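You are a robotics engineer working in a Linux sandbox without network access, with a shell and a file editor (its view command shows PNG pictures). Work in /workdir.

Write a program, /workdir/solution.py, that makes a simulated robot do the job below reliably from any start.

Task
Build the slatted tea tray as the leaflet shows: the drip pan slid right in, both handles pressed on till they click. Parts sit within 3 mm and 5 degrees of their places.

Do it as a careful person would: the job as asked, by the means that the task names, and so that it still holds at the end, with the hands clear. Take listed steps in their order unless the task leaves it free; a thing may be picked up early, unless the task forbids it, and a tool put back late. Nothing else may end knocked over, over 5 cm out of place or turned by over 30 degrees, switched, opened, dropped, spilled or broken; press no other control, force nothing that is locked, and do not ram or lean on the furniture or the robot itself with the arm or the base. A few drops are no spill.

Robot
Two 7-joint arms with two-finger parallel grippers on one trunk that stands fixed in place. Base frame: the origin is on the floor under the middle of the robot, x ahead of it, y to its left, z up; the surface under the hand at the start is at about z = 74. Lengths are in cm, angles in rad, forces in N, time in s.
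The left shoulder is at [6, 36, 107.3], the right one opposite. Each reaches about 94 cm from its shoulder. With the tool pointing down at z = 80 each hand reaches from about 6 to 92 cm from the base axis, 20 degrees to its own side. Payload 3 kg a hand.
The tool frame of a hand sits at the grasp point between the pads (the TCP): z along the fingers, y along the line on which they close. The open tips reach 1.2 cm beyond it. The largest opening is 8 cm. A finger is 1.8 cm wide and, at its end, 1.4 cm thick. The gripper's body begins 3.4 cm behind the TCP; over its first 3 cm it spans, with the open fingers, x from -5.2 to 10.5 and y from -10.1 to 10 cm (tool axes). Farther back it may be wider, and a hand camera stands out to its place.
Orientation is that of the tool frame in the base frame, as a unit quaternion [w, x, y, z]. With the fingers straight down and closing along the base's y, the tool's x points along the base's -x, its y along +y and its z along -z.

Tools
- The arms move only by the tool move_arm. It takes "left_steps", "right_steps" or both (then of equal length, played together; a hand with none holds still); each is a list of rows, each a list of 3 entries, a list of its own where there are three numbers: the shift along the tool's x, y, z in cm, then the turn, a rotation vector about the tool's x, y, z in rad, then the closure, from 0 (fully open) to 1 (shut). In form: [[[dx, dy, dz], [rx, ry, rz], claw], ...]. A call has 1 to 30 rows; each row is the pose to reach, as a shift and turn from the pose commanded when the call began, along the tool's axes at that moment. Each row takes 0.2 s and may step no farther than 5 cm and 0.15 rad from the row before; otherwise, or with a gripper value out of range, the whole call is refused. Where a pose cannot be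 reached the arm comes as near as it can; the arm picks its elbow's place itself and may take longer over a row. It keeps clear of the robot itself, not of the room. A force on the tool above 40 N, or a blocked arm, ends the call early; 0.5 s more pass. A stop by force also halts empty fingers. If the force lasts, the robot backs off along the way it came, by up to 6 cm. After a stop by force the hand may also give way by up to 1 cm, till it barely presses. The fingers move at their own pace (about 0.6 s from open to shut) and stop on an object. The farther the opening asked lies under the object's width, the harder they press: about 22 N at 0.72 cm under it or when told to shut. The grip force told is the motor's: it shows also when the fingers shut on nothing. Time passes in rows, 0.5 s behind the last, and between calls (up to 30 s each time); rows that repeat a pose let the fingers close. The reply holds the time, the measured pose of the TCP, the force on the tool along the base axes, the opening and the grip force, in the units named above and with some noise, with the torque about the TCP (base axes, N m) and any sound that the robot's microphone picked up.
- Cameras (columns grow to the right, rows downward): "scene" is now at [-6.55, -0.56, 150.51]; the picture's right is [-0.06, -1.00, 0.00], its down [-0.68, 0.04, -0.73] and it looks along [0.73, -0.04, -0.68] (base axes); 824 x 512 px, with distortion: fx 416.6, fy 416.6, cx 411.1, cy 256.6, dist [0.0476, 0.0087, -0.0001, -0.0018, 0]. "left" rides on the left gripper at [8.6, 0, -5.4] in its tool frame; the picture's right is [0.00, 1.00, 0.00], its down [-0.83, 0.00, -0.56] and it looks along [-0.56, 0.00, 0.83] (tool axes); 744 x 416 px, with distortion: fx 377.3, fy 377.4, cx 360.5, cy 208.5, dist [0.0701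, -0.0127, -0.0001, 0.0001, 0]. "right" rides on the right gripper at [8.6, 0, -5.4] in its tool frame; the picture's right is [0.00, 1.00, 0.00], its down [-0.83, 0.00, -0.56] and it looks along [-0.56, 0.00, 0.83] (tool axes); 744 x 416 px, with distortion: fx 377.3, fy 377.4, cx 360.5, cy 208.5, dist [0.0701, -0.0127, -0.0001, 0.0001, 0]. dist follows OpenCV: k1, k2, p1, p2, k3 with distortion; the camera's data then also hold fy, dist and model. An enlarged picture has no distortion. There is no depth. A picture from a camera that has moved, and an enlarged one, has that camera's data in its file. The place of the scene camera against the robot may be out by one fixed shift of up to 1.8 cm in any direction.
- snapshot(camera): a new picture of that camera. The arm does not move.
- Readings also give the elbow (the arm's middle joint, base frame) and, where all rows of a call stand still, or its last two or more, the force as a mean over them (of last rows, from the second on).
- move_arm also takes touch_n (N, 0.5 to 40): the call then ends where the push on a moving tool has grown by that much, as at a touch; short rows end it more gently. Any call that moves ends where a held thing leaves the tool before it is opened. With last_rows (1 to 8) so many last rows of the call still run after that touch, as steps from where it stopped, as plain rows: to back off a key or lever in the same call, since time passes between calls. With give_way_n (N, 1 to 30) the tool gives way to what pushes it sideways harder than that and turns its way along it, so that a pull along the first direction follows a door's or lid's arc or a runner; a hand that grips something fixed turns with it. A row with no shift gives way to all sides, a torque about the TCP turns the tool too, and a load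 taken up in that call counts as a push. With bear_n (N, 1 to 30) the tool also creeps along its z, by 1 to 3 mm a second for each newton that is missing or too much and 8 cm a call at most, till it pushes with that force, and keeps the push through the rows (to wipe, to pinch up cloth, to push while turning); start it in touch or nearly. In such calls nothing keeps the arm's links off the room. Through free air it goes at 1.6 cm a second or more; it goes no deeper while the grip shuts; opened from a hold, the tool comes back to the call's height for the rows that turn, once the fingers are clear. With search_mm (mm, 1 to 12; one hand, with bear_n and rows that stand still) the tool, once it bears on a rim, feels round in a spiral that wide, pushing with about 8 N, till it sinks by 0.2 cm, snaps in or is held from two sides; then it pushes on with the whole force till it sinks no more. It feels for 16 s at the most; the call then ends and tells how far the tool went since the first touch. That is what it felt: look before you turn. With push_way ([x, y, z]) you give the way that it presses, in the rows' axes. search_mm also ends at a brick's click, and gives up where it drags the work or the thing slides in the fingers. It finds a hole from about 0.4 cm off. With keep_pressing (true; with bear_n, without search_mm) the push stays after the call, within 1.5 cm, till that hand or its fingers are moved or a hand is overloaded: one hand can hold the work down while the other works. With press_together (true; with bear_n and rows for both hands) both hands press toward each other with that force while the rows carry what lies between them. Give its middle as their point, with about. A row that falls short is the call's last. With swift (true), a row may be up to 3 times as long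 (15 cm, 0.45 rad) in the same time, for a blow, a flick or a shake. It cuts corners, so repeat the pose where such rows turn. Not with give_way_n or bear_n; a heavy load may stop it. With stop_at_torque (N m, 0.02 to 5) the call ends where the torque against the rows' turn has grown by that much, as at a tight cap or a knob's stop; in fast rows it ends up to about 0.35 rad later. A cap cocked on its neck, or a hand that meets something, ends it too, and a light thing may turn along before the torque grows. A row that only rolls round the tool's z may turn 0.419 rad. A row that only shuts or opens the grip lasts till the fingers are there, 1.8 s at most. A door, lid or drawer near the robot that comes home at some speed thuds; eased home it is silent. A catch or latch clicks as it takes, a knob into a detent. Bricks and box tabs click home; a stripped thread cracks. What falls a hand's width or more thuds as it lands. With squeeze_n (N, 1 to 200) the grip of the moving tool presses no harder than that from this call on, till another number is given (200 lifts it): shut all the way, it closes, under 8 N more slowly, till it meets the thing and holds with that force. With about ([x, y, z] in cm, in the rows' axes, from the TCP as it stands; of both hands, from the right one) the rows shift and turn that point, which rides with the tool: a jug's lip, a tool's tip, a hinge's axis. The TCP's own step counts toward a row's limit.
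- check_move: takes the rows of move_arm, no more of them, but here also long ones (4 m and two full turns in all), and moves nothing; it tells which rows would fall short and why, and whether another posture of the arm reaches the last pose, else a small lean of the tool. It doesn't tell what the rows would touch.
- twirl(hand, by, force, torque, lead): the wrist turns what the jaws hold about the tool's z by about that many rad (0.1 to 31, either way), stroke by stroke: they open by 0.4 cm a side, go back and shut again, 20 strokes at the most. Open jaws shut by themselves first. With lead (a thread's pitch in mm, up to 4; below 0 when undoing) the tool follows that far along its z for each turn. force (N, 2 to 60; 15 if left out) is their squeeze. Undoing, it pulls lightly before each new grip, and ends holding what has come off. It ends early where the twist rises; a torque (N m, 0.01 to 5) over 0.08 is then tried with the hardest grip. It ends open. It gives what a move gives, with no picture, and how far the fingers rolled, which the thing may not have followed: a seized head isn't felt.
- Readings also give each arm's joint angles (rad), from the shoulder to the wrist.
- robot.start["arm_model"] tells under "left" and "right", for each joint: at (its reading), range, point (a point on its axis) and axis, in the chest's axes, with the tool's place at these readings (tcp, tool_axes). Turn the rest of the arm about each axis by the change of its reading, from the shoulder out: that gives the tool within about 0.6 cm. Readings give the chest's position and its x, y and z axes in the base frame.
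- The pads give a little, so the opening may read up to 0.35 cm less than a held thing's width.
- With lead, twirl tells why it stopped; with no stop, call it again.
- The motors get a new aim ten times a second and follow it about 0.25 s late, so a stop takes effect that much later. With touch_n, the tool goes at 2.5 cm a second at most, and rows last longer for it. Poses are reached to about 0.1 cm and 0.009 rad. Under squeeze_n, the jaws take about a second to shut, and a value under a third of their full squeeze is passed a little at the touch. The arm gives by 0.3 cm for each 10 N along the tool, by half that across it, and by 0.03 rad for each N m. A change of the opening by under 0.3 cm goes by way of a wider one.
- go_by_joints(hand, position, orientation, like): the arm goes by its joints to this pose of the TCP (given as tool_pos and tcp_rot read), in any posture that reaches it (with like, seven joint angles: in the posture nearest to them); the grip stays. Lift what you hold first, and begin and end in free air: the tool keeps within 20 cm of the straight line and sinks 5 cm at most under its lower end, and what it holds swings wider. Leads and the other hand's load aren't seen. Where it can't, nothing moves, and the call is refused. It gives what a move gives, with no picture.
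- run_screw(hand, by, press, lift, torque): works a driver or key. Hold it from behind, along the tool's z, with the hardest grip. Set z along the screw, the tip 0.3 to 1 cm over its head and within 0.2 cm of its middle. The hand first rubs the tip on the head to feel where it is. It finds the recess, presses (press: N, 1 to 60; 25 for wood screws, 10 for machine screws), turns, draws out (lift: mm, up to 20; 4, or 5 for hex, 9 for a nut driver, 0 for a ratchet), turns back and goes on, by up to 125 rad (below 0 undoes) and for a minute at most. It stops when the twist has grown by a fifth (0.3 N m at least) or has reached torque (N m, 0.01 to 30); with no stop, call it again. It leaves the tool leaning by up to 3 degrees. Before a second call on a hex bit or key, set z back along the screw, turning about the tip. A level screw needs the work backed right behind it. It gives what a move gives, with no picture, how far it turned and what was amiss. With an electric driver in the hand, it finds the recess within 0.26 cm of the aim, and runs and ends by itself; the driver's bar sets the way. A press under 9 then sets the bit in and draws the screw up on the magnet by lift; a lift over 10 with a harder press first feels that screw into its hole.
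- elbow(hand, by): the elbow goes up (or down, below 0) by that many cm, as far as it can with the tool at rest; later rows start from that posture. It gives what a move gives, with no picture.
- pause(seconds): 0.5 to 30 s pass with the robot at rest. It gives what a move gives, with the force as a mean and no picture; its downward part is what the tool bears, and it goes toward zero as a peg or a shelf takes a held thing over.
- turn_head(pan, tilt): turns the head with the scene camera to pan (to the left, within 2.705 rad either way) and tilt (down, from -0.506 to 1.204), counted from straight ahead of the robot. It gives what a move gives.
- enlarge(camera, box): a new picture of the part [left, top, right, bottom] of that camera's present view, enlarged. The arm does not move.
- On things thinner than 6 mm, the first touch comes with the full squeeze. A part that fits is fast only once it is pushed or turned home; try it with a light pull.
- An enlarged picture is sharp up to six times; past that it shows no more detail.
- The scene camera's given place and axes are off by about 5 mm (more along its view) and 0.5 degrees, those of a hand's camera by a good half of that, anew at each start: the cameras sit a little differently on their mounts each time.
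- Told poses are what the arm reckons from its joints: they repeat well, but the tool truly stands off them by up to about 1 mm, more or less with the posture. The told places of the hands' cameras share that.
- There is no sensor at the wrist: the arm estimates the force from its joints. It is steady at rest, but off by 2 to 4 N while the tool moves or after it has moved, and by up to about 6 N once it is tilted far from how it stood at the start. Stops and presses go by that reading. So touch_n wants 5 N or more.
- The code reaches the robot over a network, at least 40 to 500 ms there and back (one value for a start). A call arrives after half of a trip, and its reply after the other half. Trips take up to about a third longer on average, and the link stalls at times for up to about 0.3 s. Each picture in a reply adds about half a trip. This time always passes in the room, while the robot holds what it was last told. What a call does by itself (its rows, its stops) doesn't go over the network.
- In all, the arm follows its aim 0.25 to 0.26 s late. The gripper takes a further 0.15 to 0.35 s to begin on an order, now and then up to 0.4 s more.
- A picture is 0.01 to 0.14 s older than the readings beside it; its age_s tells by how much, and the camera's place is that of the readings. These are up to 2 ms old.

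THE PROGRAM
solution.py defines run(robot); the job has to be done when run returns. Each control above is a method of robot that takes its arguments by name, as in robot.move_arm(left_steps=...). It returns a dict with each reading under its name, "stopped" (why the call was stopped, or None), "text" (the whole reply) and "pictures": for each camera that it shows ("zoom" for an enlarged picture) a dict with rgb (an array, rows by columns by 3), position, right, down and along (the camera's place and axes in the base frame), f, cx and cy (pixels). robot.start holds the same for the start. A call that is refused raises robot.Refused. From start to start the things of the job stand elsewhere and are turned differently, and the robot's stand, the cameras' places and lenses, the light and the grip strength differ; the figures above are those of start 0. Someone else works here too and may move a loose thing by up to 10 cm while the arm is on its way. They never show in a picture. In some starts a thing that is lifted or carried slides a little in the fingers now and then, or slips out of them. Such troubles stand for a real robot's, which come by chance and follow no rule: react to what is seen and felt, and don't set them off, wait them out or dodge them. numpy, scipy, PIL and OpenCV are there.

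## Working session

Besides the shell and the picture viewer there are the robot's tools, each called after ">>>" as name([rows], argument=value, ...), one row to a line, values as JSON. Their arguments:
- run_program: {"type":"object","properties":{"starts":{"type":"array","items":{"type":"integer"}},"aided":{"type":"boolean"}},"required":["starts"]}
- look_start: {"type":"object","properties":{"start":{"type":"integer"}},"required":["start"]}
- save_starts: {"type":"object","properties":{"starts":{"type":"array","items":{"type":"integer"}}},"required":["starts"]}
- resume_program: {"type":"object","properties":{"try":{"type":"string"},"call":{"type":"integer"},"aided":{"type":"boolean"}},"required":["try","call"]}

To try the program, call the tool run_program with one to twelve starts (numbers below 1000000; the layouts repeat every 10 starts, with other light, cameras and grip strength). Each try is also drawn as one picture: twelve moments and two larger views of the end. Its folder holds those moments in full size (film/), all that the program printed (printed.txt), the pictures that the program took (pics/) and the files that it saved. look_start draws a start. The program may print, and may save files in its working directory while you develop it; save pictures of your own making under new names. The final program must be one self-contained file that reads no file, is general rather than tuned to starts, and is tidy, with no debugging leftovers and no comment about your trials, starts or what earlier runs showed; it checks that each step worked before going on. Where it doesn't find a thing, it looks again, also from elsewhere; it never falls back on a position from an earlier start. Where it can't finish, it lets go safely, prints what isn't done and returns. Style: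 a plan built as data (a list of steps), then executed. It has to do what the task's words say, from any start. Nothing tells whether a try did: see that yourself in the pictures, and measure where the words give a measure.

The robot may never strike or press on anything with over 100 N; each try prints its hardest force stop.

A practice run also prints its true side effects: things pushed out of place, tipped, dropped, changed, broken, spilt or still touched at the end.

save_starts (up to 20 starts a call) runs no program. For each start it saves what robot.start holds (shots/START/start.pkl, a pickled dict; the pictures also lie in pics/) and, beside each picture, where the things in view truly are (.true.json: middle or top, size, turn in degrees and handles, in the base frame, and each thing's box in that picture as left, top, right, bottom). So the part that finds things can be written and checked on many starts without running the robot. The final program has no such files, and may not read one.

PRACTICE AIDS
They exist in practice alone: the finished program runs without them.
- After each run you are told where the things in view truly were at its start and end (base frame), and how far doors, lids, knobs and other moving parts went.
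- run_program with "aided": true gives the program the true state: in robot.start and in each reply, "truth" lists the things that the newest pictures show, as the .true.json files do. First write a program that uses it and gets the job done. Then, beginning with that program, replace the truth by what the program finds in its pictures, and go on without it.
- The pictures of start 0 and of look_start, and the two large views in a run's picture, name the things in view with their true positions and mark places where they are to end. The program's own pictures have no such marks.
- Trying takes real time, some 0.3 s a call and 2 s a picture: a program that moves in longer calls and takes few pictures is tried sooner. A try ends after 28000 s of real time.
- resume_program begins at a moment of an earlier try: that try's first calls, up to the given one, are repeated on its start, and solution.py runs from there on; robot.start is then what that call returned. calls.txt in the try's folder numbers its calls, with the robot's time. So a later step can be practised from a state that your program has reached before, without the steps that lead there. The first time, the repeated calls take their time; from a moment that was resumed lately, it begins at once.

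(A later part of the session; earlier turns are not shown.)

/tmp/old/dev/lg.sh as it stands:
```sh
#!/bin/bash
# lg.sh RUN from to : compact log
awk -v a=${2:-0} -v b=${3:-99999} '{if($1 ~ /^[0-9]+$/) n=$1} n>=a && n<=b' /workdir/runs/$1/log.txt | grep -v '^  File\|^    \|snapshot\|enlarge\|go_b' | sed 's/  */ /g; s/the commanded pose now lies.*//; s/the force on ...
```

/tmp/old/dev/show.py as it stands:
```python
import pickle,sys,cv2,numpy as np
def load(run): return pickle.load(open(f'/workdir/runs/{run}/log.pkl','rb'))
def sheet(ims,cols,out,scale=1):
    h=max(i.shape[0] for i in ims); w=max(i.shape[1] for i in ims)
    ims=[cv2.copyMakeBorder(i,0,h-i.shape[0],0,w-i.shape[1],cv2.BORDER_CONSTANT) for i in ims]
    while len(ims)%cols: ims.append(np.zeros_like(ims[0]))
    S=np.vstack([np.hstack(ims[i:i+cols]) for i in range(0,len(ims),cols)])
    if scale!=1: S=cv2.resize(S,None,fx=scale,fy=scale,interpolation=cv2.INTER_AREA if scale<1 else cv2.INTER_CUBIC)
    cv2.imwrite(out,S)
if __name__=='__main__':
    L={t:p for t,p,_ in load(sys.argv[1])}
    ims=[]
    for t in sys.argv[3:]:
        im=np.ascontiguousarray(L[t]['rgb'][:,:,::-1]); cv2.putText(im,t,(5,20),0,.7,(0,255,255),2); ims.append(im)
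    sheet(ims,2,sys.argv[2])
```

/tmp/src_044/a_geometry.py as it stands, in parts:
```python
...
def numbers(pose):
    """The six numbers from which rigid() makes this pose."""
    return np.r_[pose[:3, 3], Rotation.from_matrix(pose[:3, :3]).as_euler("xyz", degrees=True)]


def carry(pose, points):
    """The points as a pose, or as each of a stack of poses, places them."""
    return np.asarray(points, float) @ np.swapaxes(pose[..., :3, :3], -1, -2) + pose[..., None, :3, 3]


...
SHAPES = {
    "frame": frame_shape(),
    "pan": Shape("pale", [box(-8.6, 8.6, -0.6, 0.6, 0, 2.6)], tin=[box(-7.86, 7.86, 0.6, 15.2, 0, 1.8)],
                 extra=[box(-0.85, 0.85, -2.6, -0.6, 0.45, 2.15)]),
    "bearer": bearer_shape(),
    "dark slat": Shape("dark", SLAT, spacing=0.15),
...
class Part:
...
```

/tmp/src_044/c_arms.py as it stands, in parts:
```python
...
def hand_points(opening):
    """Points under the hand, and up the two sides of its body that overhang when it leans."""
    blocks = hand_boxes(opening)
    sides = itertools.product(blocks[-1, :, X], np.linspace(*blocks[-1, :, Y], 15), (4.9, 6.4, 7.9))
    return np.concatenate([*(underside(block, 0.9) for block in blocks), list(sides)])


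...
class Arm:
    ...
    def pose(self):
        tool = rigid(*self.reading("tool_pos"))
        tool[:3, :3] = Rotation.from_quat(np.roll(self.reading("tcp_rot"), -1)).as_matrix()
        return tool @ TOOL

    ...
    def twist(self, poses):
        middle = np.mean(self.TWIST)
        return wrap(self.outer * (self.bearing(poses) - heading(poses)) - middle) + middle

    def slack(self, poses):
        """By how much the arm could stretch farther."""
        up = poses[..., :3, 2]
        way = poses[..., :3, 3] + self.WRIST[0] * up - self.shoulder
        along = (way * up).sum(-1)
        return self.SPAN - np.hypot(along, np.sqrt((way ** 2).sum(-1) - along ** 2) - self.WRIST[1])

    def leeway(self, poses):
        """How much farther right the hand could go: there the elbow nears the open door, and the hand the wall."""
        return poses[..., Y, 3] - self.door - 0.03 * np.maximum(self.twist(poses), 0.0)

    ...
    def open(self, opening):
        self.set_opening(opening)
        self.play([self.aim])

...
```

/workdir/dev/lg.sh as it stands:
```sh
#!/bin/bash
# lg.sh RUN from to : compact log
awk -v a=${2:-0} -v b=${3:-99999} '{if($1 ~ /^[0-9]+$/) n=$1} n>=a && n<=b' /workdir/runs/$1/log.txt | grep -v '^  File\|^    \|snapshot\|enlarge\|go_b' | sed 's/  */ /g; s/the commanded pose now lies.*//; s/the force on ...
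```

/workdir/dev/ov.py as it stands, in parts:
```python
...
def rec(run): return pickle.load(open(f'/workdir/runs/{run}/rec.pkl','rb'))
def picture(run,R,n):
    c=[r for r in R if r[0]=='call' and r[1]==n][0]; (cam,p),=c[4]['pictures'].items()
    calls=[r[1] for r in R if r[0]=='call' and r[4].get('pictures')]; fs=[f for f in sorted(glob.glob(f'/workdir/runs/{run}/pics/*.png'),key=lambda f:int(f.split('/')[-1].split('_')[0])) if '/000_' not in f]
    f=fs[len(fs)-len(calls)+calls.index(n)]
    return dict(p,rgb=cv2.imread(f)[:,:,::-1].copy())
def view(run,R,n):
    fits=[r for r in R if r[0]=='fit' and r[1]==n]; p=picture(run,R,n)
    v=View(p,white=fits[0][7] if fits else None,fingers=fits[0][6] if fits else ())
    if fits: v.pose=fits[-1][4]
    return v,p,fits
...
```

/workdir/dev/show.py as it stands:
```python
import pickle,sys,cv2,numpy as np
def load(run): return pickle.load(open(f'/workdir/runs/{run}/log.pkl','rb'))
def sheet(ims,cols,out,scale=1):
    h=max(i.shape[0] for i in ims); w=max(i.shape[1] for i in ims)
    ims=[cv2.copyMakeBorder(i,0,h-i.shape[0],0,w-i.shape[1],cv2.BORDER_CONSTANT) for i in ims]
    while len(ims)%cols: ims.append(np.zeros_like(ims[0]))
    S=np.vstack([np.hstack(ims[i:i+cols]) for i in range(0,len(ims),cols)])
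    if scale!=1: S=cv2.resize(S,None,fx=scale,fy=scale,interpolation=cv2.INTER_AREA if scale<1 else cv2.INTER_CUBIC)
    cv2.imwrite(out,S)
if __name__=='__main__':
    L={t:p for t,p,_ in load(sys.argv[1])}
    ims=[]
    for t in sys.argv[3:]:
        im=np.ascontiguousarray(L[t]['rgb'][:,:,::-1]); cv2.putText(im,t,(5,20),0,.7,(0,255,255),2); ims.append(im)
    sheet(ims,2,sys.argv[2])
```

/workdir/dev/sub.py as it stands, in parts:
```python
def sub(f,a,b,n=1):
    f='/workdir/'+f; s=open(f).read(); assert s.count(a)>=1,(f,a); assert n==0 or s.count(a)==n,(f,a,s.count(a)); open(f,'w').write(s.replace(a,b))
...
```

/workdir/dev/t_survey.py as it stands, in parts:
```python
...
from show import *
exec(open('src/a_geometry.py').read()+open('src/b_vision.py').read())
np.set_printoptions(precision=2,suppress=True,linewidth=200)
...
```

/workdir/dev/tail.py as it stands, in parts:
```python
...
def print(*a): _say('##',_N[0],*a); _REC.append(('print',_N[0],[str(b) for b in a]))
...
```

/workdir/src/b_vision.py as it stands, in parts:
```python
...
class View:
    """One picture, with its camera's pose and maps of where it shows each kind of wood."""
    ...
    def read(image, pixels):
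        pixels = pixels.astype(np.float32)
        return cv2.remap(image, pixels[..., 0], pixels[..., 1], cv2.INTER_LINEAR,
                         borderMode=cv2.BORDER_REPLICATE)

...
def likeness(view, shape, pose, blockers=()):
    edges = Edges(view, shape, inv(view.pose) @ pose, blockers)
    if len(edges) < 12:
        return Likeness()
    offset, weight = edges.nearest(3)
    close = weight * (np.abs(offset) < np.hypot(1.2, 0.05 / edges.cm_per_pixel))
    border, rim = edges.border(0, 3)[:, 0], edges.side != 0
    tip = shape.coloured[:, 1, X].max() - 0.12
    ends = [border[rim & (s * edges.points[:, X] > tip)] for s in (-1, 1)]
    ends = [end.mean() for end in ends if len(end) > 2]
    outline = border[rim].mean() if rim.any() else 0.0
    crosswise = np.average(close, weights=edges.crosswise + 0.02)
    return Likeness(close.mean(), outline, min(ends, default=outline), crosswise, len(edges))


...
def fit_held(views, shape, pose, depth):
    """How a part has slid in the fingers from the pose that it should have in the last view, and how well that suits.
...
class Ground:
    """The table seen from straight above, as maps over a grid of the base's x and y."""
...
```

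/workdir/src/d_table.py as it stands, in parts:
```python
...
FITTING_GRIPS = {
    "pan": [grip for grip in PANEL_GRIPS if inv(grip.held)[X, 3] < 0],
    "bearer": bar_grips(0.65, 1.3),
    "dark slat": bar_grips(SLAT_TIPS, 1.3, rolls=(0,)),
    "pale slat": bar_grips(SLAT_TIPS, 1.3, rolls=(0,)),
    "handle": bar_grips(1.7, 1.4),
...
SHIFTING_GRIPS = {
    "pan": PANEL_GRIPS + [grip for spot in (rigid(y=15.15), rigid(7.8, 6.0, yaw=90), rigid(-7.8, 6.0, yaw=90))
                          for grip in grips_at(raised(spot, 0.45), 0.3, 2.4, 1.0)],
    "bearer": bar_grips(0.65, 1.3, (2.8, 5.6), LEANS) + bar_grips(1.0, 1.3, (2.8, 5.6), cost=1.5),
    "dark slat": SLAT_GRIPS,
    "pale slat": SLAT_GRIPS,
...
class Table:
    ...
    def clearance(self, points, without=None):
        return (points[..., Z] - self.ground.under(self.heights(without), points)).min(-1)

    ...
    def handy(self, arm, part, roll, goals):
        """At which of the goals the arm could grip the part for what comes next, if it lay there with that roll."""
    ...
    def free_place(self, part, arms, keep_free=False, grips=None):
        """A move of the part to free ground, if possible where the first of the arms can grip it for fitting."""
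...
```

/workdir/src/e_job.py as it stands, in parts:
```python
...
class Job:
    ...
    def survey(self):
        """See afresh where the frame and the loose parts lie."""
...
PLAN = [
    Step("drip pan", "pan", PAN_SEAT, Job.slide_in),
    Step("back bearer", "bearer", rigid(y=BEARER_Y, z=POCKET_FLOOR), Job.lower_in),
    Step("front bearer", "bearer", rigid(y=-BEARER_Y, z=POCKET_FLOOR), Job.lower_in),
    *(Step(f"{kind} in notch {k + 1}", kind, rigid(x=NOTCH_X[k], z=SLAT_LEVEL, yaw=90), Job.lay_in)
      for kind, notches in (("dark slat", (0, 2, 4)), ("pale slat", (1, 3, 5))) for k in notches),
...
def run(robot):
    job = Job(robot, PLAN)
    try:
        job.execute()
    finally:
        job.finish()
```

View /workdir/pics/a.png

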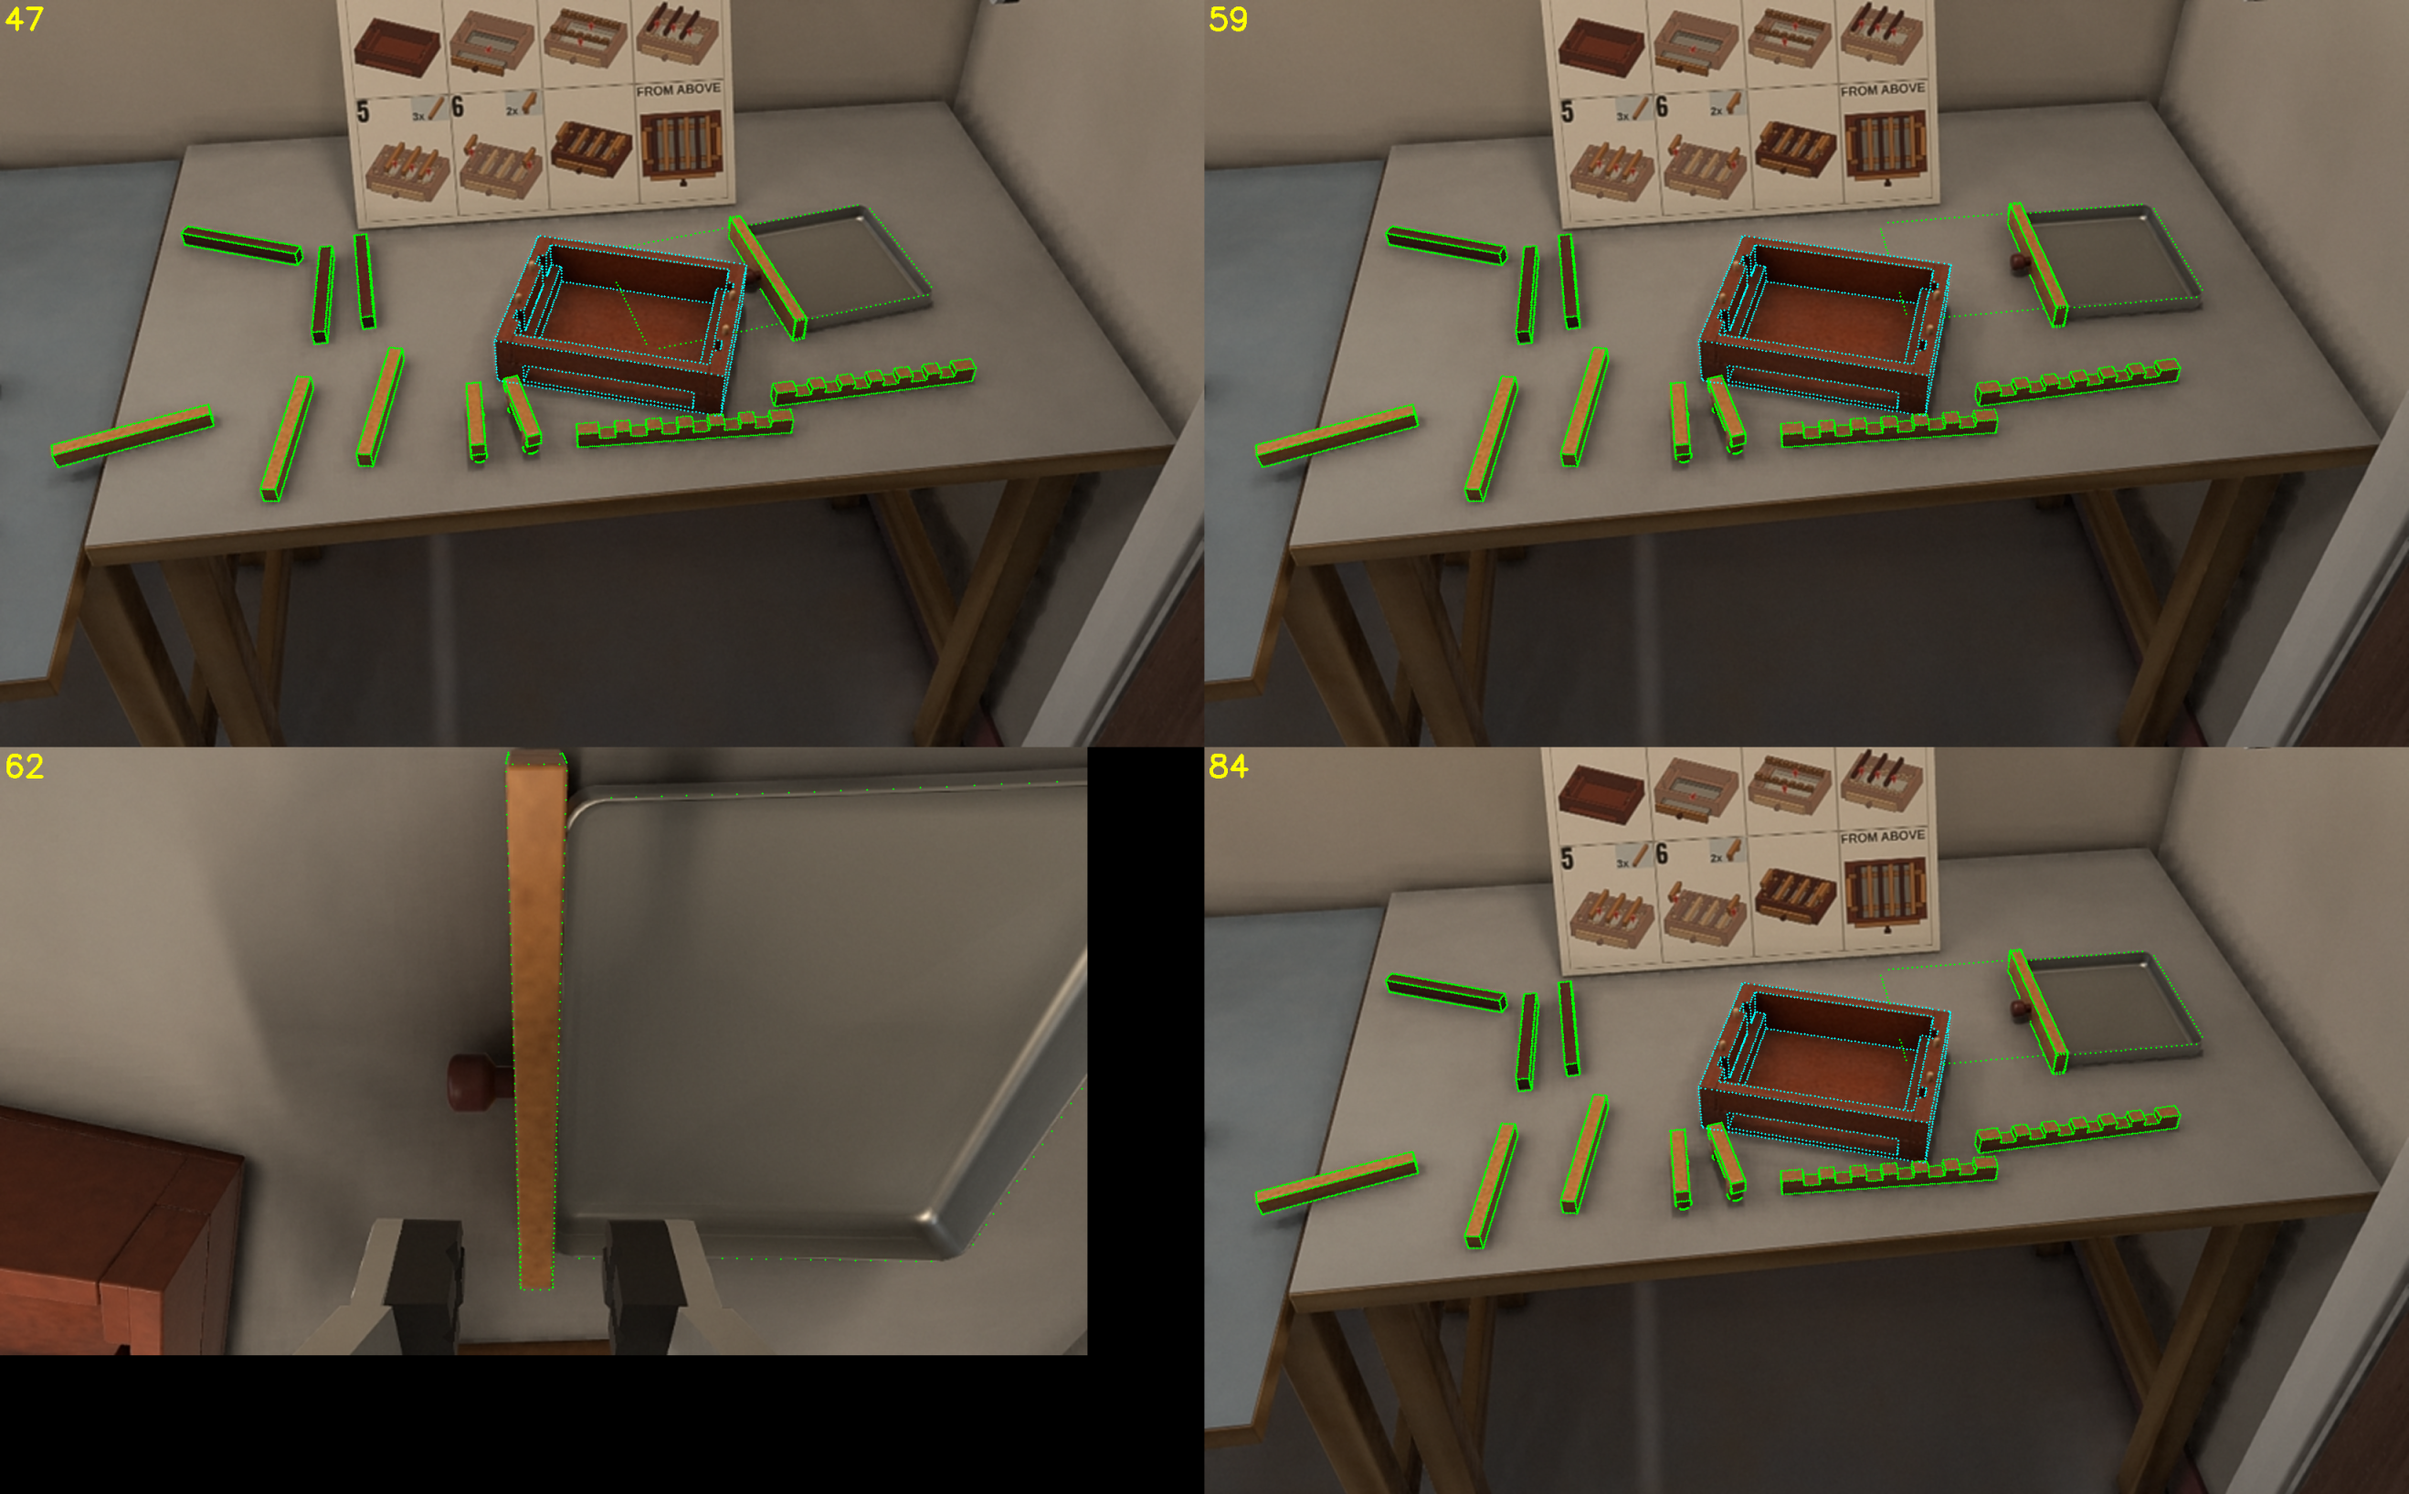

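```bash
cd /workdir; cat > dev/replay.py <<'EOF'
# replay.py: job(run,n) -> a Job whose table is surveyed from the picture of call n
import sys; sys.path.insert(0,'/workdir/dev')
exec(open('/workdir/dev/ov.py').read().split("if __name__")[0])
class Rb: Refused=KeyError
def job(run,n):
    R=rec(run); states=[r for r in R if r[0]=='state']; r=Rb(); r.start=pickle.load(open('/workdir/shots/%d/start.pkl'%(int(run.split('start')[1])%10),'rb'))
    j=Job(r,PLAN)
    for st in (states[0],[s for s in states if s[1]==n][0]):
        d=st[2]; j.level,j.scene_shift,j.frame,j.done=d['level'],d['shift'],Part('frame',d['frame']),PLAN[:d['done']]
        j.scene=lambda: Ground(View(picture(run,R,st[1]),shift=j.scene_shift),j.level)
        j.survey()
    return j
EOF
cat > /tmp/t.py <<'EOF'
exec(open('/workdir/dev/replay.py').read())
for n in (47,59,72):
    j=job('046_start92',n); t=j.table; a=j.right
    pan=[p for p in t.loose if p.kind=='pan'][0]; print(n,numbers(pan.pose),'door',a.door)
    for g in SHIFTING_GRIPS['pan']:
        h=pan.pose@g.taking; print('  ',g in FITTING_GRIPS['pan'],numbers(h)[[0,1,5]],'slack %.1f twist %.0f lee %.1f clear %.2f'%(a.slack(h),a.twist(h),a.leeway(h),t.clearance(carry(h,hand_points(g.opening)),pan)))
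    m=t.free_place(pan,j.arms); print('  move',numbers(m.goal)[[0,1,5]],m.cost,t.handy(a,pan,0,m.goal[None]))
EOF
python3 /tmp/t.py
```

```text
47 [  80.08  -31.02   74.08    0.      0.   -171.04] door -48.8
   False [  82.25  -30.68 -171.04] slack 3.4 twist 185 lee 12.6 clear 0.00
   True [ 82.25 -30.68   8.96] slack 3.4 twist 5 lee 18.0 clear -1.00
   True [  77.9   -31.37 -171.04] slack 7.7 twist 185 lee 11.9 clear -2.60
   False [ 77.9  -31.37   8.96] slack 7.7 twist 5 lee 17.3 clear -2.60
   False [  82.44  -45.99 -171.04] slack 2.8 twist 196 lee -3.1 clear 0.45
   False [ 82.44 -45.99   8.96] slack 2.8 twist 16 lee 2.3 clear 0.45
   False [ 73.31 -38.17 -81.04] slack 12.4 twist -79 lee 10.6 clear -0.15
   False [ 73.31 -38.17  98.96] slack 12.4 twist 101 lee 7.6 clear 0.45
   False [ 88.71 -35.74 -81.04] slack -2.8 twist -81 lee 13.1 clear -6.82
   False [ 88.71 -35.74  98.96] slack -2.8 twist 99 lee 10.1 clear -6.01
  move [ 82.  -38.5 180. ] 1.2652450551913559 [ True]
59 [ 81.27 -38.4   74.08   0.     0.   179.69] door -48.8
   False [ 83.47 -38.41 179.69] slack 2.4 twist 181 lee 4.9 clear 0.60
   True [ 83.47 -38.41  -0.31] slack 2.4 twist 1 lee 10.3 clear 0.00
   True [ 79.07 -38.38 179.69] slack 6.7 twist 182 lee 5.0 clear 0.00
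   False [ 79.07 -38.38  -0.31] slack 6.7 twist 2 lee 10.4 clear 0.00
   False [ 81.18 -53.55 179.69] slack 2.6 twist 193 lee -10.5 clear 0.45
   False [ 81.18 -53.55  -0.31] slack 2.6 twist 13 lee -5.1 clear 0.45
   False [ 73.43 -44.35 -90.31] slack 11.8 twist -83 lee 4.4 clear 0.45
   False [ 73.43 -44.35  89.69] slack 11.8 twist 97 lee 1.5 clear 0.45
   False [ 89.03 -44.44 -90.31] slack -3.5 twist -85 lee 4.4 clear 0.45
   False [ 89.03 -44.44  89.69] slack -3.5 twist 95 lee 1.5 clear 0.45
  move [ 77.5 -38.5 180. ] 0.33160715927557094 [ True]
72 [ 76.89 -38.38  74.08   0.     0.   179.7 ] door -48.8
   False [ 79.09 -38.39 179.7 ] slack 6.7 twist 182 lee 5.0 clear 0.00
   True [ 79.09 -38.39  -0.3 ] slack 6.7 twist 2 lee 10.4 clear 0.00
   True [ 74.69 -38.37 179.7 ] slack 11.0 twist 182 lee 5.0 clear 0.00
   False [ 74.69 -38.37  -0.3 ] slack 11.0 twist 2 lee 10.4 clear 0.00
   False [ 76.81 -53.53 179.7 ] slack 6.8 twist 194 lee -10.5 clear 0.45
   False [ 76.81 -53.53  -0.3 ] slack 6.8 twist 14 lee -5.1 clear 0.45
   False [ 69.06 -44.34 -90.3 ] slack 16.0 twist -83 lee 4.5 clear 0.45
   False [ 69.06 -44.34  89.7 ] slack 16.0 twist 97 lee 1.5 clear 0.45
   False [ 84.66 -44.42 -90.3 ] slack 0.8 twist -84 lee 4.4 clear 0.45
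   False [ 84.66 -44.42  89.7 ] slack 0.8 twist 96 lee 1.5 clear 0.45
  move [ 82.  -38.5 180. ] 1.178390501591524 [ True]
```

```bash
cd /workdir; grep "^##" runs/046_start91/log.txt | cut -c1-160 | sed -n 1,60p; dev/lg.sh 046_start91 168 200 150; python3 dev/ov.py 046_start91 176,178,176r,178r 0.6 2
```

```text
## 36 moving the frame with the right hand
## 61 moving: held [ 0.    0.03  0.04 -0.01 -0.89 -0.3 ] 0.9807692238917718
## 73 moving: drip pan [-0.08 -0.06  0.    0.   -0.44 -0.1 ] 0.86
## 73 moving the frame with the right hand
## 87 moving: drip pan [-0.03 -0.02 -0.06 -0.    0.46  0.25] 0.94
## 96 moving: held [-0.01 -0.01  0.01  0.28  0.14  0.08] 0.8674270213128742
## 103 moving: back bearer [ 0.02  0.01 -0.01 -0.    0.05  0.04] 0.88
## 112 moving: held [-0.07  0.02 -0.02  0.07 -0.6   0.09] 0.9109876392496177
## 119 moving: front bearer [-0.09  0.03 -0.09  0.    0.25 -0.07] 0.9
## 119 moving the dark slat with the left hand
## 143 moving: held [-0.04  0.08  0.02 -0.08 -0.43 -0.04] 0.9057610875619696
## 152 moving: dark slat in notch 1 [ 0.01 -0.06  0.05  0.   -0.38 -0.07] 0.86
## 152 moving the dark slat with the left hand
## 178 moving: held [-0.9   0.03 -0.15 -0.   -0.05 -0.16] 0.8569350844681104
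## 198 dark slat in notch 3: it does not go into its notches
## 216 moving: held [-0.9   0.06 -0.15 -0.01 -0.25 -0.28] 0.8826997940075109
## 236 dark slat in notch 3: it does not go into its notches
## 254 moving: held [-0.9   0.04 -0.1  -0.01 -0.08 -0.02] 0.8938532260228549
## 274 dark slat in notch 3: it does not go into its notches
## 292 moving: held [ 0.19  0.01 -0.21 -0.01  0.48 -0.15] 0.8689532871337147
## 301 moving: dark slat in notch 3 [ 0.04 -0.04  0.01  0.   -0.4  -0.52] 0.96
## 301 moving the dark slat with the left hand
## 327 moving: held [-0.9  -0.   -0.19  0.01  0.01 -0.25] 0.8795971699180528
## 347 dark slat in notch 5: it does not go into its notches
## 365 moving: held [-0.9   0.01 -0.17  0.   -0.03 -0.19] 0.8735450955693455
## 385 dark slat in notch 5: it does not go into its notches
## 403 moving: held [-0.9   0.01 -0.2   0.   -0.   -0.11] 0.8743771890980211
## 423 dark slat in notch 5: it does not go into its notches
## 441 moving: held [-0.9  -0.02 -0.22  0.01 -0.11 -0.09] 0.8785922194157302
## 461 dark slat in notch 5: it does not go into its notches
## 476 dark slat in notch 5: the part slipped out of the fingers
## 481 moving the dark slat with the right hand
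## 503 moving: held [-0.9   0.02 -0.19  0.   -0.24 -0.04] 0.8816299178107079
## 523 dark slat in notch 5: it does not go into its notches
## 541 moving: held [-0.9   0.03 -0.18 -0.   -0.15 -0.16] 0.8721587390942573
## 561 dark slat in notch 5: it does not go into its notches
## 579 moving: held [-0.9   0.01 -0.14  0.   -0.06 -0.03] 0.8681920281700465
## 599 dark slat in notch 5: it does not go into its notches
## 617 moving: held [-0.9   0.02 -0.21  0.   -0.39 -0.38] 0.8830263958275684
## 637 dark slat in notch 5: it does not go into its notches
## 644 Not done: dark slat in notch 5, pale slat in notch 2, pale slat in notch 4, pale slat in notch 6, left handle, right handle
 survey real 767 cpu 46 frame [ 76.97 -25.37 -80.62] pale s[77,26,156] pale s[65,9,3] dark s[93,20,164] dark s[76,-3,0] pale s[69,20,-3] handle[63,-8,
170 r move 8 [76.08 -2.59 83.95 0. -0.23 -0.11] w 2.55 F [-0.5, -0.8, 1.5] t 385.6 
 fit 171 dark slat [76. -2.55 74.1 0. 0. 0.05] [1. 0.99 0.94] 287
 sides {'dark slat': 1.99, 90: 1.37}
172 r move 2 [76.03 -2.61 79.15 0. -0.23 -0.11] w 2.55 F [0.6, -0.7, 1.5] t 388.1 
173 r move 5 {'touch_n': 10.0} [75.94 -2.61 76.43 0. 0. 0. ] w 2.55 F [0.5, 0.1, 1.5] t 390.1 
174 r move 1 [75.94 -2.6 76.45 -0.11 0. 0. ] w 1.17 F [0.2, -0.7, 0.7] t 391.5 
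175 r move 14 [ 76.64 -24.04 86.56 0. 0. 9.18] w 1.17 F [0.7, 0.3, 0.5] t 395.4 
177 r move 1 [ 75.78 -24.13 85.54 0. 0. 9.76] w 1.17 F [0.6, -0.6, -0.2] t 397.1 
## 178 moving: held [-0.9 0.03 -0.15 -0. -0.05 -0.16] 0.8569350844681104
 fit 178 frame [ 77.12 -25.32 74.1 0. 0. -80.42] [0.85 1. 0.99] 411
179 r move 5 [ 77.95 -23.81 82.58 0.3 -3.25 9.63] w 1.17 F [0.4, 0.8, 0.8] t 400.2 
180 r move 14 [ 77.71 -23.85 81.3 -0.05 -0.57 9.52] w 1.17 F [0.2, -1.4, 4.3] t 403.9 
181 r move 1 [ 77.72 -23.84 81.16 -0.03 -0.34 9.64] w 1.17 F [-0.7, -1.4, 4.3] t 405.0 
182 r move 7 {'touch_n': 6.0} [ 77.79 -23.84 80.89 0.01 0.11 9.76] w 1.17 F [0.7, -1.0, 2.5] t 407.3 stopped in row 7 (right hand): TOUCH; 
183 r move 1 [ 77.64 -23.91 81. 0.03 0.34 9.76] w 1.17 F [0.8, 0.7, 1.6] t 408.4 
184 r move 2 [ 77.73 -23.94 81.06 0.13 0.22 9.52] w 1.17 F [0.8, 2.6, 1.7] t 409.7 
185 r move 7 {'touch_n': 6.0} [ 77.7 -23.96 80.86 0.11 -0.01 9.4 ] w 1.17 F [-0.4, 0.6, 1.7] t 411.9 stopped in row 6 (right hand): TOUCH; 
186 r move 1 [ 77.76 -24.12 81.04 -0.22 0.13 10.21] w 1.17 F [-0.2, 1.7, 0.8] t 412.9 
187 r move 3 [ 77.74 -23.86 81.12 -0.01 -0.11 9.98] w 1.17 F [1.2, -2.9, 1.2] t 414.4 
188 r move 7 {'touch_n': 6.0} [ 77.67 -23.78 80.86 -0.11 0.01 10.1 ] w 1.17 F [0.2, -1.6, 1.1] t 416.5 stopped in row 6 (right hand): TOUCH; 
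189 r move 1 [ 77.71 -23.74 81.05 -0.23 0.02 9.76] w 1.17 F [0.1, -1.7, 0.7] t 417.6 
190 r move 1 [ 77.71 -23.77 81.13 -0.12 -0.1 9.64] w 1.17 F [0.4, -1.3, 0.8] t 418.6 
191 r move 7 {'touch_n': 6.0} [ 77.75 -23.75 80.89 -0.11 0.01 9.64] w 1.17 F [0.5, 0.8, 1.3] t 420.8 stopped in row 6 (right hand): TOUCH; 
192 r move 1 [ 77.74 -23.86 81.09 -0.11 0.01 9.52] w 1.17 F [1.7, 0.1, 1.1] t 421.9 
193 r move 2 [ 77.79 -24.08 81.06 0.11 -0.01 9.4 ] w 1.17 F [-1.1, 2.6, 1.5] t 423.1 
194 r move 7 {'touch_n': 6.0} [ 77.75 -24.12 80.87 0.11 -0.01 9.29] w 1.17 F [0.5, 0.9, 1.4] t 425.4 stopped in row 7 (right hand): TOUCH; 
195 r move 1 [ 77.78 -24.15 81.06 0.33 -0.14 9.87] w 1.17 F [0.5, 1.8, -0.1] t 426.5 
196 r move 4 [ 77.67 -23.84 81.02 0. 0. 10.21] w 1.17 F [1.5, -3.7, 1.3] t 428.1 
197 r move 7 {'touch_n': 6.0} [ 77.76 -23.68 80.87 0. 0. 10.44] w 1.17 F [0.8, -1.2, 1.7] t 430.0 stopped in row 5 (right hand): TOUCH; 
198 r move 1 [ 77.6 -23.59 81.1 -0.11 0.01 9.52] w 1.17 F [1.0, -1.5, 1.0] t 431.1 
## 198 dark slat in notch 3: it does not go into its notches
199 r move 14 [ 76.12 -2.43 77.49 0.02 0.36 -30.27] w 1.17 F [1.0, -0.6, 1.5] t 435.2 
200 r move 4 {'touch_n': 10.0} [ 76.13 -2.43 76.72 -0.06 0.22 -30.38] w 1.17 F [1.3, -1.8, 4.8] t 436.9 
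```

View /workdir/pics/a.png

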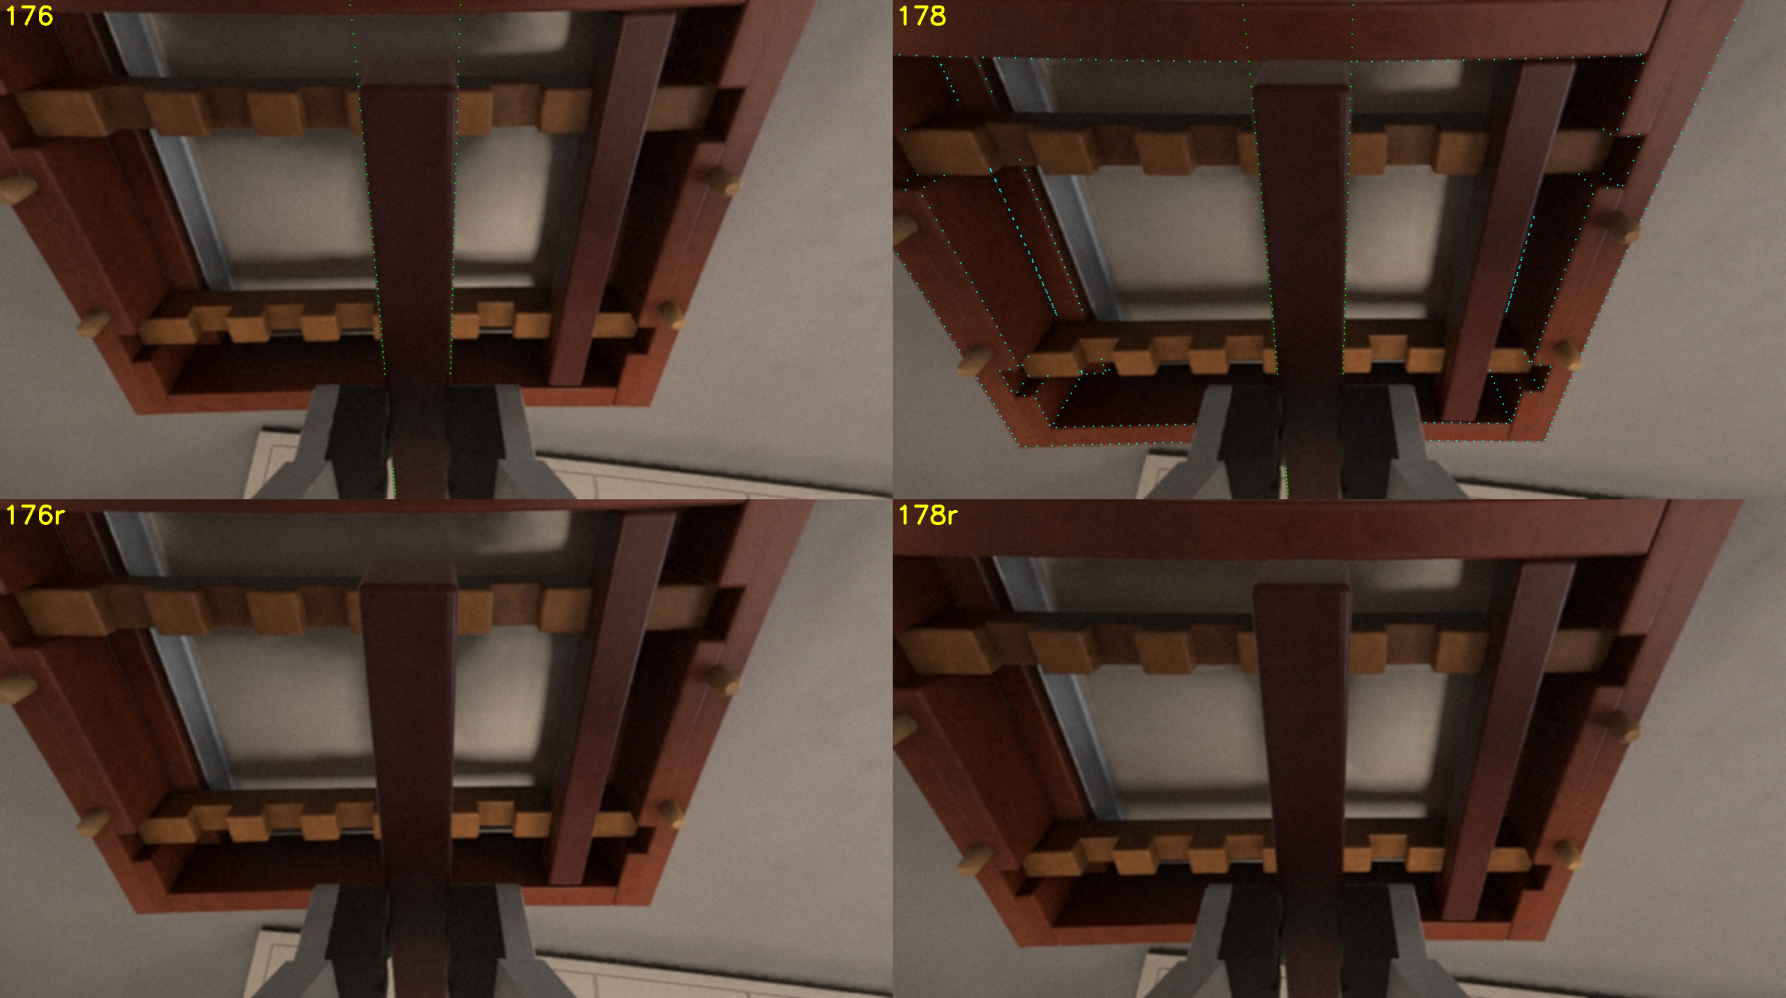

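```bash
cd /workdir; ls dev/t_held*; cat $(ls -t dev/t_held* | head -1); ls -d runs/04[1-6]* | wc -l
```

```text
dev/t_held.py
dev/t_held2.py
# re-fit all held parts of some runs with the present fit_held; print those that differ from the logged fit or from no slide
import sys,re; sys.path.insert(0,'dev')
from ov import *
from multiprocessing import Pool
def one(run):
    R=rec(run); out=[]
    for r in R:
        if r[0]=='print' and r[2][0]=='moving: held':
            n=r[1]; v,p,fits=view(run,R,n); f=[f for f in fits if f[2]!='frame'][0]
            old=np.array([float(x) for x in r[2][1].strip('[]').split()]); exp=f[3]@inv(rigid(*old))
            import time; t=time.process_time(); pose,m=fit_held(v,SHAPES[f[2]],exp); new=numbers(inv(exp)@pose)
            out.append((run[4:],n,f[2],old,float(r[2][2]) if len(r[2])>2 else 0,new,m,time.process_time()-t))
    return out
if __name__=='__main__':
    A=sum(Pool(4).map(one,[r.split('/')[-1] for a in sys.argv[1:] for r in sorted(glob.glob('runs/'+a+'*'))]),[])
    for a in A:
        if np.abs(a[3][:3]).max()>.2 or np.abs(a[5][:3]).max()>.2 or np.abs(a[5][3:]).max()>1.2 or a[6]<.75: print(*a[:4],round(a[4],2),'->',a[5],round(a[6],2))
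    for k in SHAPES:
        B=[a for a in A if a[2]==k]
        if B: print(k,len(B),'median',np.median([a[5] for a in B],0),'mad',1.5*np.median(np.abs([a[5] for a in B]-np.median([a[5] for a in B],0)),0),'merit',np.percentile([a[6] for a in B],[0,10,50]),'t %.2f'%np.mean([a[7] for a in B]))
33
```

```bash
cd /workdir; cat dev/t_held2.py; cat dev/sub.py
```

```text
# re-fit all held parts of some runs with the present fit_held; print those that differ from the logged fit or from no slide
import sys,re; sys.path.insert(0,'dev')
from ov import *
from multiprocessing import Pool
def one(run):
    R=rec(run); out=[]
    for r in R:
        if r[0]=='print' and r[2][0]=='moving: held':
            n=r[1]; v,p,fits=view(run,R,n); f=[f for f in fits if f[2]!='frame'][0]
            old=np.array([float(x) for x in r[2][1].strip('[]').split()]); exp=f[3]@inv(rigid(*old))
            import time; t=time.process_time(); pose,m=fit_held(v,SHAPES[f[2]],exp); new=numbers(inv(exp)@pose)
            out.append((run[4:],n,f[2],old,float(r[2][2]) if len(r[2])>2 else 0,new,m,time.process_time()-t))
    return out
if __name__=='__main__':
    A=sum(Pool(4).map(one,[r.split('/')[-1] for a in sys.argv[1:] for r in sorted(glob.glob('runs/'+a+'*'))]),[])
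    for a in A:
        if np.abs(a[3][:3]).max()>.2 or np.abs(a[5][:3]).max()>.2 or np.abs(a[5][3:]).max()>1.2 or a[6]<.75: print(*a[:4],round(a[4],2),'->',a[5],round(a[6],2))
    for k in SHAPES:
        B=[a for a in A if a[2]==k]
        if B: print(k,len(B),'median',np.median([a[5] for a in B],0),'mad',1.5*np.median(np.abs([a[5] for a in B]-np.median([a[5] for a in B],0)),0),'merit',np.percentile([a[6] for a in B],[0,10,50]),'t %.2f'%np.mean([a[7] for a in B]))
def sub(f,a,b,n=1):
    f='/workdir/'+f; s=open(f).read(); assert s.count(a)>=1,(f,a); assert n==0 or s.count(a)==n,(f,a,s.count(a)); open(f,'w').write(s.replace(a,b))
def between(f,a,b,new):
    f='/workdir/'+f; s=open(f).read(); i=s.index(a); j=s.index(b,i+1); open(f,'w').write(s[:i]+new+s[j:])
```

```bash
cd /workdir; cp -r src old/src_046; python3 - <<'EOF'
import sys; sys.path.insert(0,'dev')
from sub import *
sub('src/b_vision.py',"crosswise = np.average(close, weights=edges.crosswise + 0.02)\n","crosswise = np.average(close, weights=edges.crosswise + 0.02) * edges.crosswise.any()\n")
EOF
cat > dev/t_held3.py <<'EOF'
# re-fit all held parts of some runs with the present fit_held; print those that differ from the logged fit or from no slide
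import sys,re,time; sys.path.insert(0,'dev')
from ov import *
from multiprocessing import Pool
def one(run):
    R=rec(run); out=[]
    logged={r[1]:r for r in R if r[0]=='print' and r[2][0]=='moving: held'}
    for r in R:
        if r[0]=='held':
            _,n,ns,kind,pose,depth=r; vs=[view(run,R,k)[0] for k in ns]
            old=np.array([float(x) for x in logged[n][2][1].strip('[]').split()])
            t=time.process_time(); new,m=fit_held(vs,SHAPES[kind],pose,depth)
            out.append((run[4:],n,kind,old,float(logged[n][2][2]),new,m,time.process_time()-t))
    return out
if __name__=='__main__':
    cv2.setNumThreads(1)
    A=sum(Pool(2).map(one,[r.split('/')[-1] for a in sys.argv[1:] for r in sorted(glob.glob('runs/'+a+'*'))],1),[])
    for a in A:
        if np.abs(a[3][:3]).max()>.25 or np.abs(a[5][:3]).max()>.25 or np.abs(a[5][3:]).max()>1.5 or a[6]<.72: print(*a[:3],a[3][[0,2,4]],round(a[4],2),'->',a[5][[0,2,4]],round(a[6],2))
    for k in SHAPES:
        B=[a for a in A if a[2]==k]
        if B: print(k,len(B),'median',np.median([a[5] for a in B],0),'mad',1.5*np.median(np.abs([a[5] for a in B]-np.median([a[5] for a in B],0)),0),'merit',np.percentile([a[6] for a in B],[0,10,50]),'t %.2f'%np.mean([a[7] for a in B]))
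EOF
time OMP_NUM_THREADS=1 python3 dev/t_held3.py 046 044
```

```text
start100 85 pan [ 0.   -0.25  1.39] 1.0 -> [ 0.   -0.25  1.39] 0.5
start100 166 pan [-0.   -0.08  0.54] 1.0 -> [-0.   -0.08  0.54] 0.5
start100 217 bearer [-0.05 -0.5  -0.6 ] 0.8 -> [-0.05 -0.5  -0.6 ] 0.8
start91 61 pan [ 0.    0.04 -0.89] 0.98 -> [ 0.    0.04 -0.89] 0.49
start91 178 dark slat [-0.9  -0.15 -0.05] 0.86 -> [ 0.2  -0.11 -0.47] 0.83
start91 216 dark slat [-0.9  -0.15 -0.25] 0.88 -> [ 0.06 -0.13 -0.6 ] 0.85
start91 254 dark slat [-0.9  -0.1  -0.08] 0.89 -> [ 0.04 -0.09 -0.27] 0.86
start91 327 dark slat [-0.9  -0.19  0.01] 0.88 -> [ 0.13 -0.15 -0.53] 0.85
start91 365 dark slat [-0.9  -0.17 -0.03] 0.87 -> [ 0.06 -0.12 -0.5 ] 0.87
start91 403 dark slat [-0.9 -0.2 -0. ] 0.87 -> [ 0.12 -0.18 -0.4 ] 0.87
start91 441 dark slat [-0.9  -0.22 -0.11] 0.88 -> [ 0.23 -0.2  -0.58] 0.86
start91 503 dark slat [-0.9  -0.19 -0.24] 0.88 -> [ 0.1  -0.17 -0.54] 0.88
start91 541 dark slat [-0.9  -0.18 -0.15] 0.87 -> [ 0.17 -0.16 -0.53] 0.86
start91 579 dark slat [-0.9  -0.14 -0.06] 0.87 -> [ 0.15 -0.13 -0.42] 0.84
start91 617 dark slat [-0.9  -0.21 -0.39] 0.88 -> [ 0.14 -0.2  -0.54] 0.84
start93 72 pan [-0.    0.03 -0.44] 0.99 -> [-0.    0.01 -0.12] 0.5
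start93 357 handle [-0.05 -0.24  1.66] 0.83 -> [-0.05 -0.24  1.66] 0.83
start94 72 pan [-0.    0.04 -0.39] 1.0 -> [-0.    0.04 -0.39] 0.5
start94 222 dark slat [ 0.25 -0.06 -0.15] 0.79 -> [ 0.25 -0.06 -0.15] 0.79
start94 326 handle [0.09 0.01 1.65] 0.84 -> [0.09 0.01 1.65] 0.84
start95 87 pan [ 0.   -0.06 -0.67] 0.98 -> [ 0.   -0.06 -0.67] 0.49
start95 410 handle [ 0.07 -0.07  1.52] 0.83 -> [ 0.07 -0.07  1.52] 0.83
start96 61 pan [-0.   -0.01 -0.44] 1.0 -> [-0.   -0.01 -0.44] 0.5
start96 298 handle [-0.18  0.26  1.42] 0.88 -> [-0.18  0.26  1.42] 0.88
start97 83 pan [-0.   -0.03  0.56] 1.0 -> [-0.   -0.03  0.56] 0.5
start98 72 pan [ 0.    0.03 -0.22] 1.0 -> [ 0.    0.03 -0.22] 0.5
start98 221 dark slat [ 0.27 -0.04 -0.59] 0.77 -> [ 0.27 -0.04 -0.59] 0.77
start98 345 handle [-0.28 -0.18  1.15] 0.82 -> [-0.28 -0.18  1.15] 0.82
start99 60 pan [ 0.    0.03 -0.58] 0.97 -> [-0.   -0.04  0.05] 0.5
start99 345 handle [ 0.01 -0.13  1.53] 0.84 -> [ 0.01 -0.13  1.53] 0.84
start81 60 pan [ 0.    0.07 -0.44] 1.0 -> [ 0.    0.07 -0.44] 0.5
start82 74 pan [ 0.   -0.02 -0.18] 0.99 -> [ 0.08 -1.12  5.74] 0.57
start83 72 pan [ 0.   -0.01 -0.22] 1.0 -> [-1.06 -0.47  6.07] 0.51
start83 224 dark slat [-0.26 -0.03 -0.82] 0.92 -> [-0.26 -0.03 -0.82] 0.92
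start83 324 handle [-0.02  0.01  1.74] 0.84 -> [-0.02  0.01  1.74] 0.84
start84 72 pan [ 0.    0.02 -0.76] 1.0 -> [ 0.    0.02 -0.76] 0.5
start84 107 bearer [-0.16 -0.27 -0.51] 0.86 -> [-0.16 -0.27 -0.51] 0.86
start84 178 dark slat [-0.32  0.02 -0.5 ] 0.82 -> [-0.32  0.02 -0.5 ] 0.82
start84 248 dark slat [-0.13 -0.27 -0.51] 0.83 -> [-0.13 -0.27 -0.51] 0.83
start84 398 pale slat [-0.27 -0.23 -1.11] 0.98 -> [-0.27 -0.23 -1.11] 0.98
start84 472 pale slat [-0.25  0.16 -0.32] 0.99 -> [-0.25  0.16 -0.32] 0.99
start85 87 pan [-0.    0.13 -0.38] 1.0 -> [-1.61 -0.24  2.96] 0.75
start86 61 pan [-0.    0.06 -0.21] 1.0 -> [-0.    0.06 -0.21] 0.5
start87 73 pan [-0.    0.   -0.44] 1.0 -> [-0.63 -0.64  7.16] 0.6
start87 442 handle [ 0.07 -0.27  0.92] 0.77 -> [ 0.07 -0.27  0.92] 0.77
start88 72 pan [ 0.    0.1  -0.43] 1.0 -> [ 0.    0.1  -0.43] 0.5
start89 71 pan [ 0.   -0.01 -0.52] 1.0 -> [ 0.   -0.01 -0.52] 0.5
start90 86 pan [ 0.   -0.01  0.37] 1.0 -> [ 0.   -0.01  0.37] 0.5
pan 20 median [-0.   -0.01 -0.01 -0.   -0.16 -0.06] mad [0.   0.03 0.08 0.02 0.78 0.12] merit [0.49 0.5  0.5 ] t 2.01
bearer 39 median [-0.01  0.01 -0.04  0.01 -0.35  0.04] mad [0.07 0.06 0.05 0.22 0.31 0.11] merit [0.8  0.85 0.88] t 0.36
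dark slat 68 median [-0.05  0.01 -0.1  -0.01 -0.49 -0.02] mad [0.17 0.06 0.1  0.13 0.24 0.18] merit [0.77 0.83 0.89] t 0.20
pale slat 55 median [-0.01  0.    0.03 -0.05 -0.61 -0.03] mad [0.11 0.07 0.08 0.11 0.26 0.16] merit [0.9  0.96 0.99] t 0.04
handle 36 median [-0.06  0.01  0.07 -0.    1.16 -0.06] mad [0.09 0.05 0.14 0.1  0.3  0.26] merit [0.76 0.79 0.84] t 0.76
real	0m57.056s
user	1m51.443s
sys	0m0.611s
```

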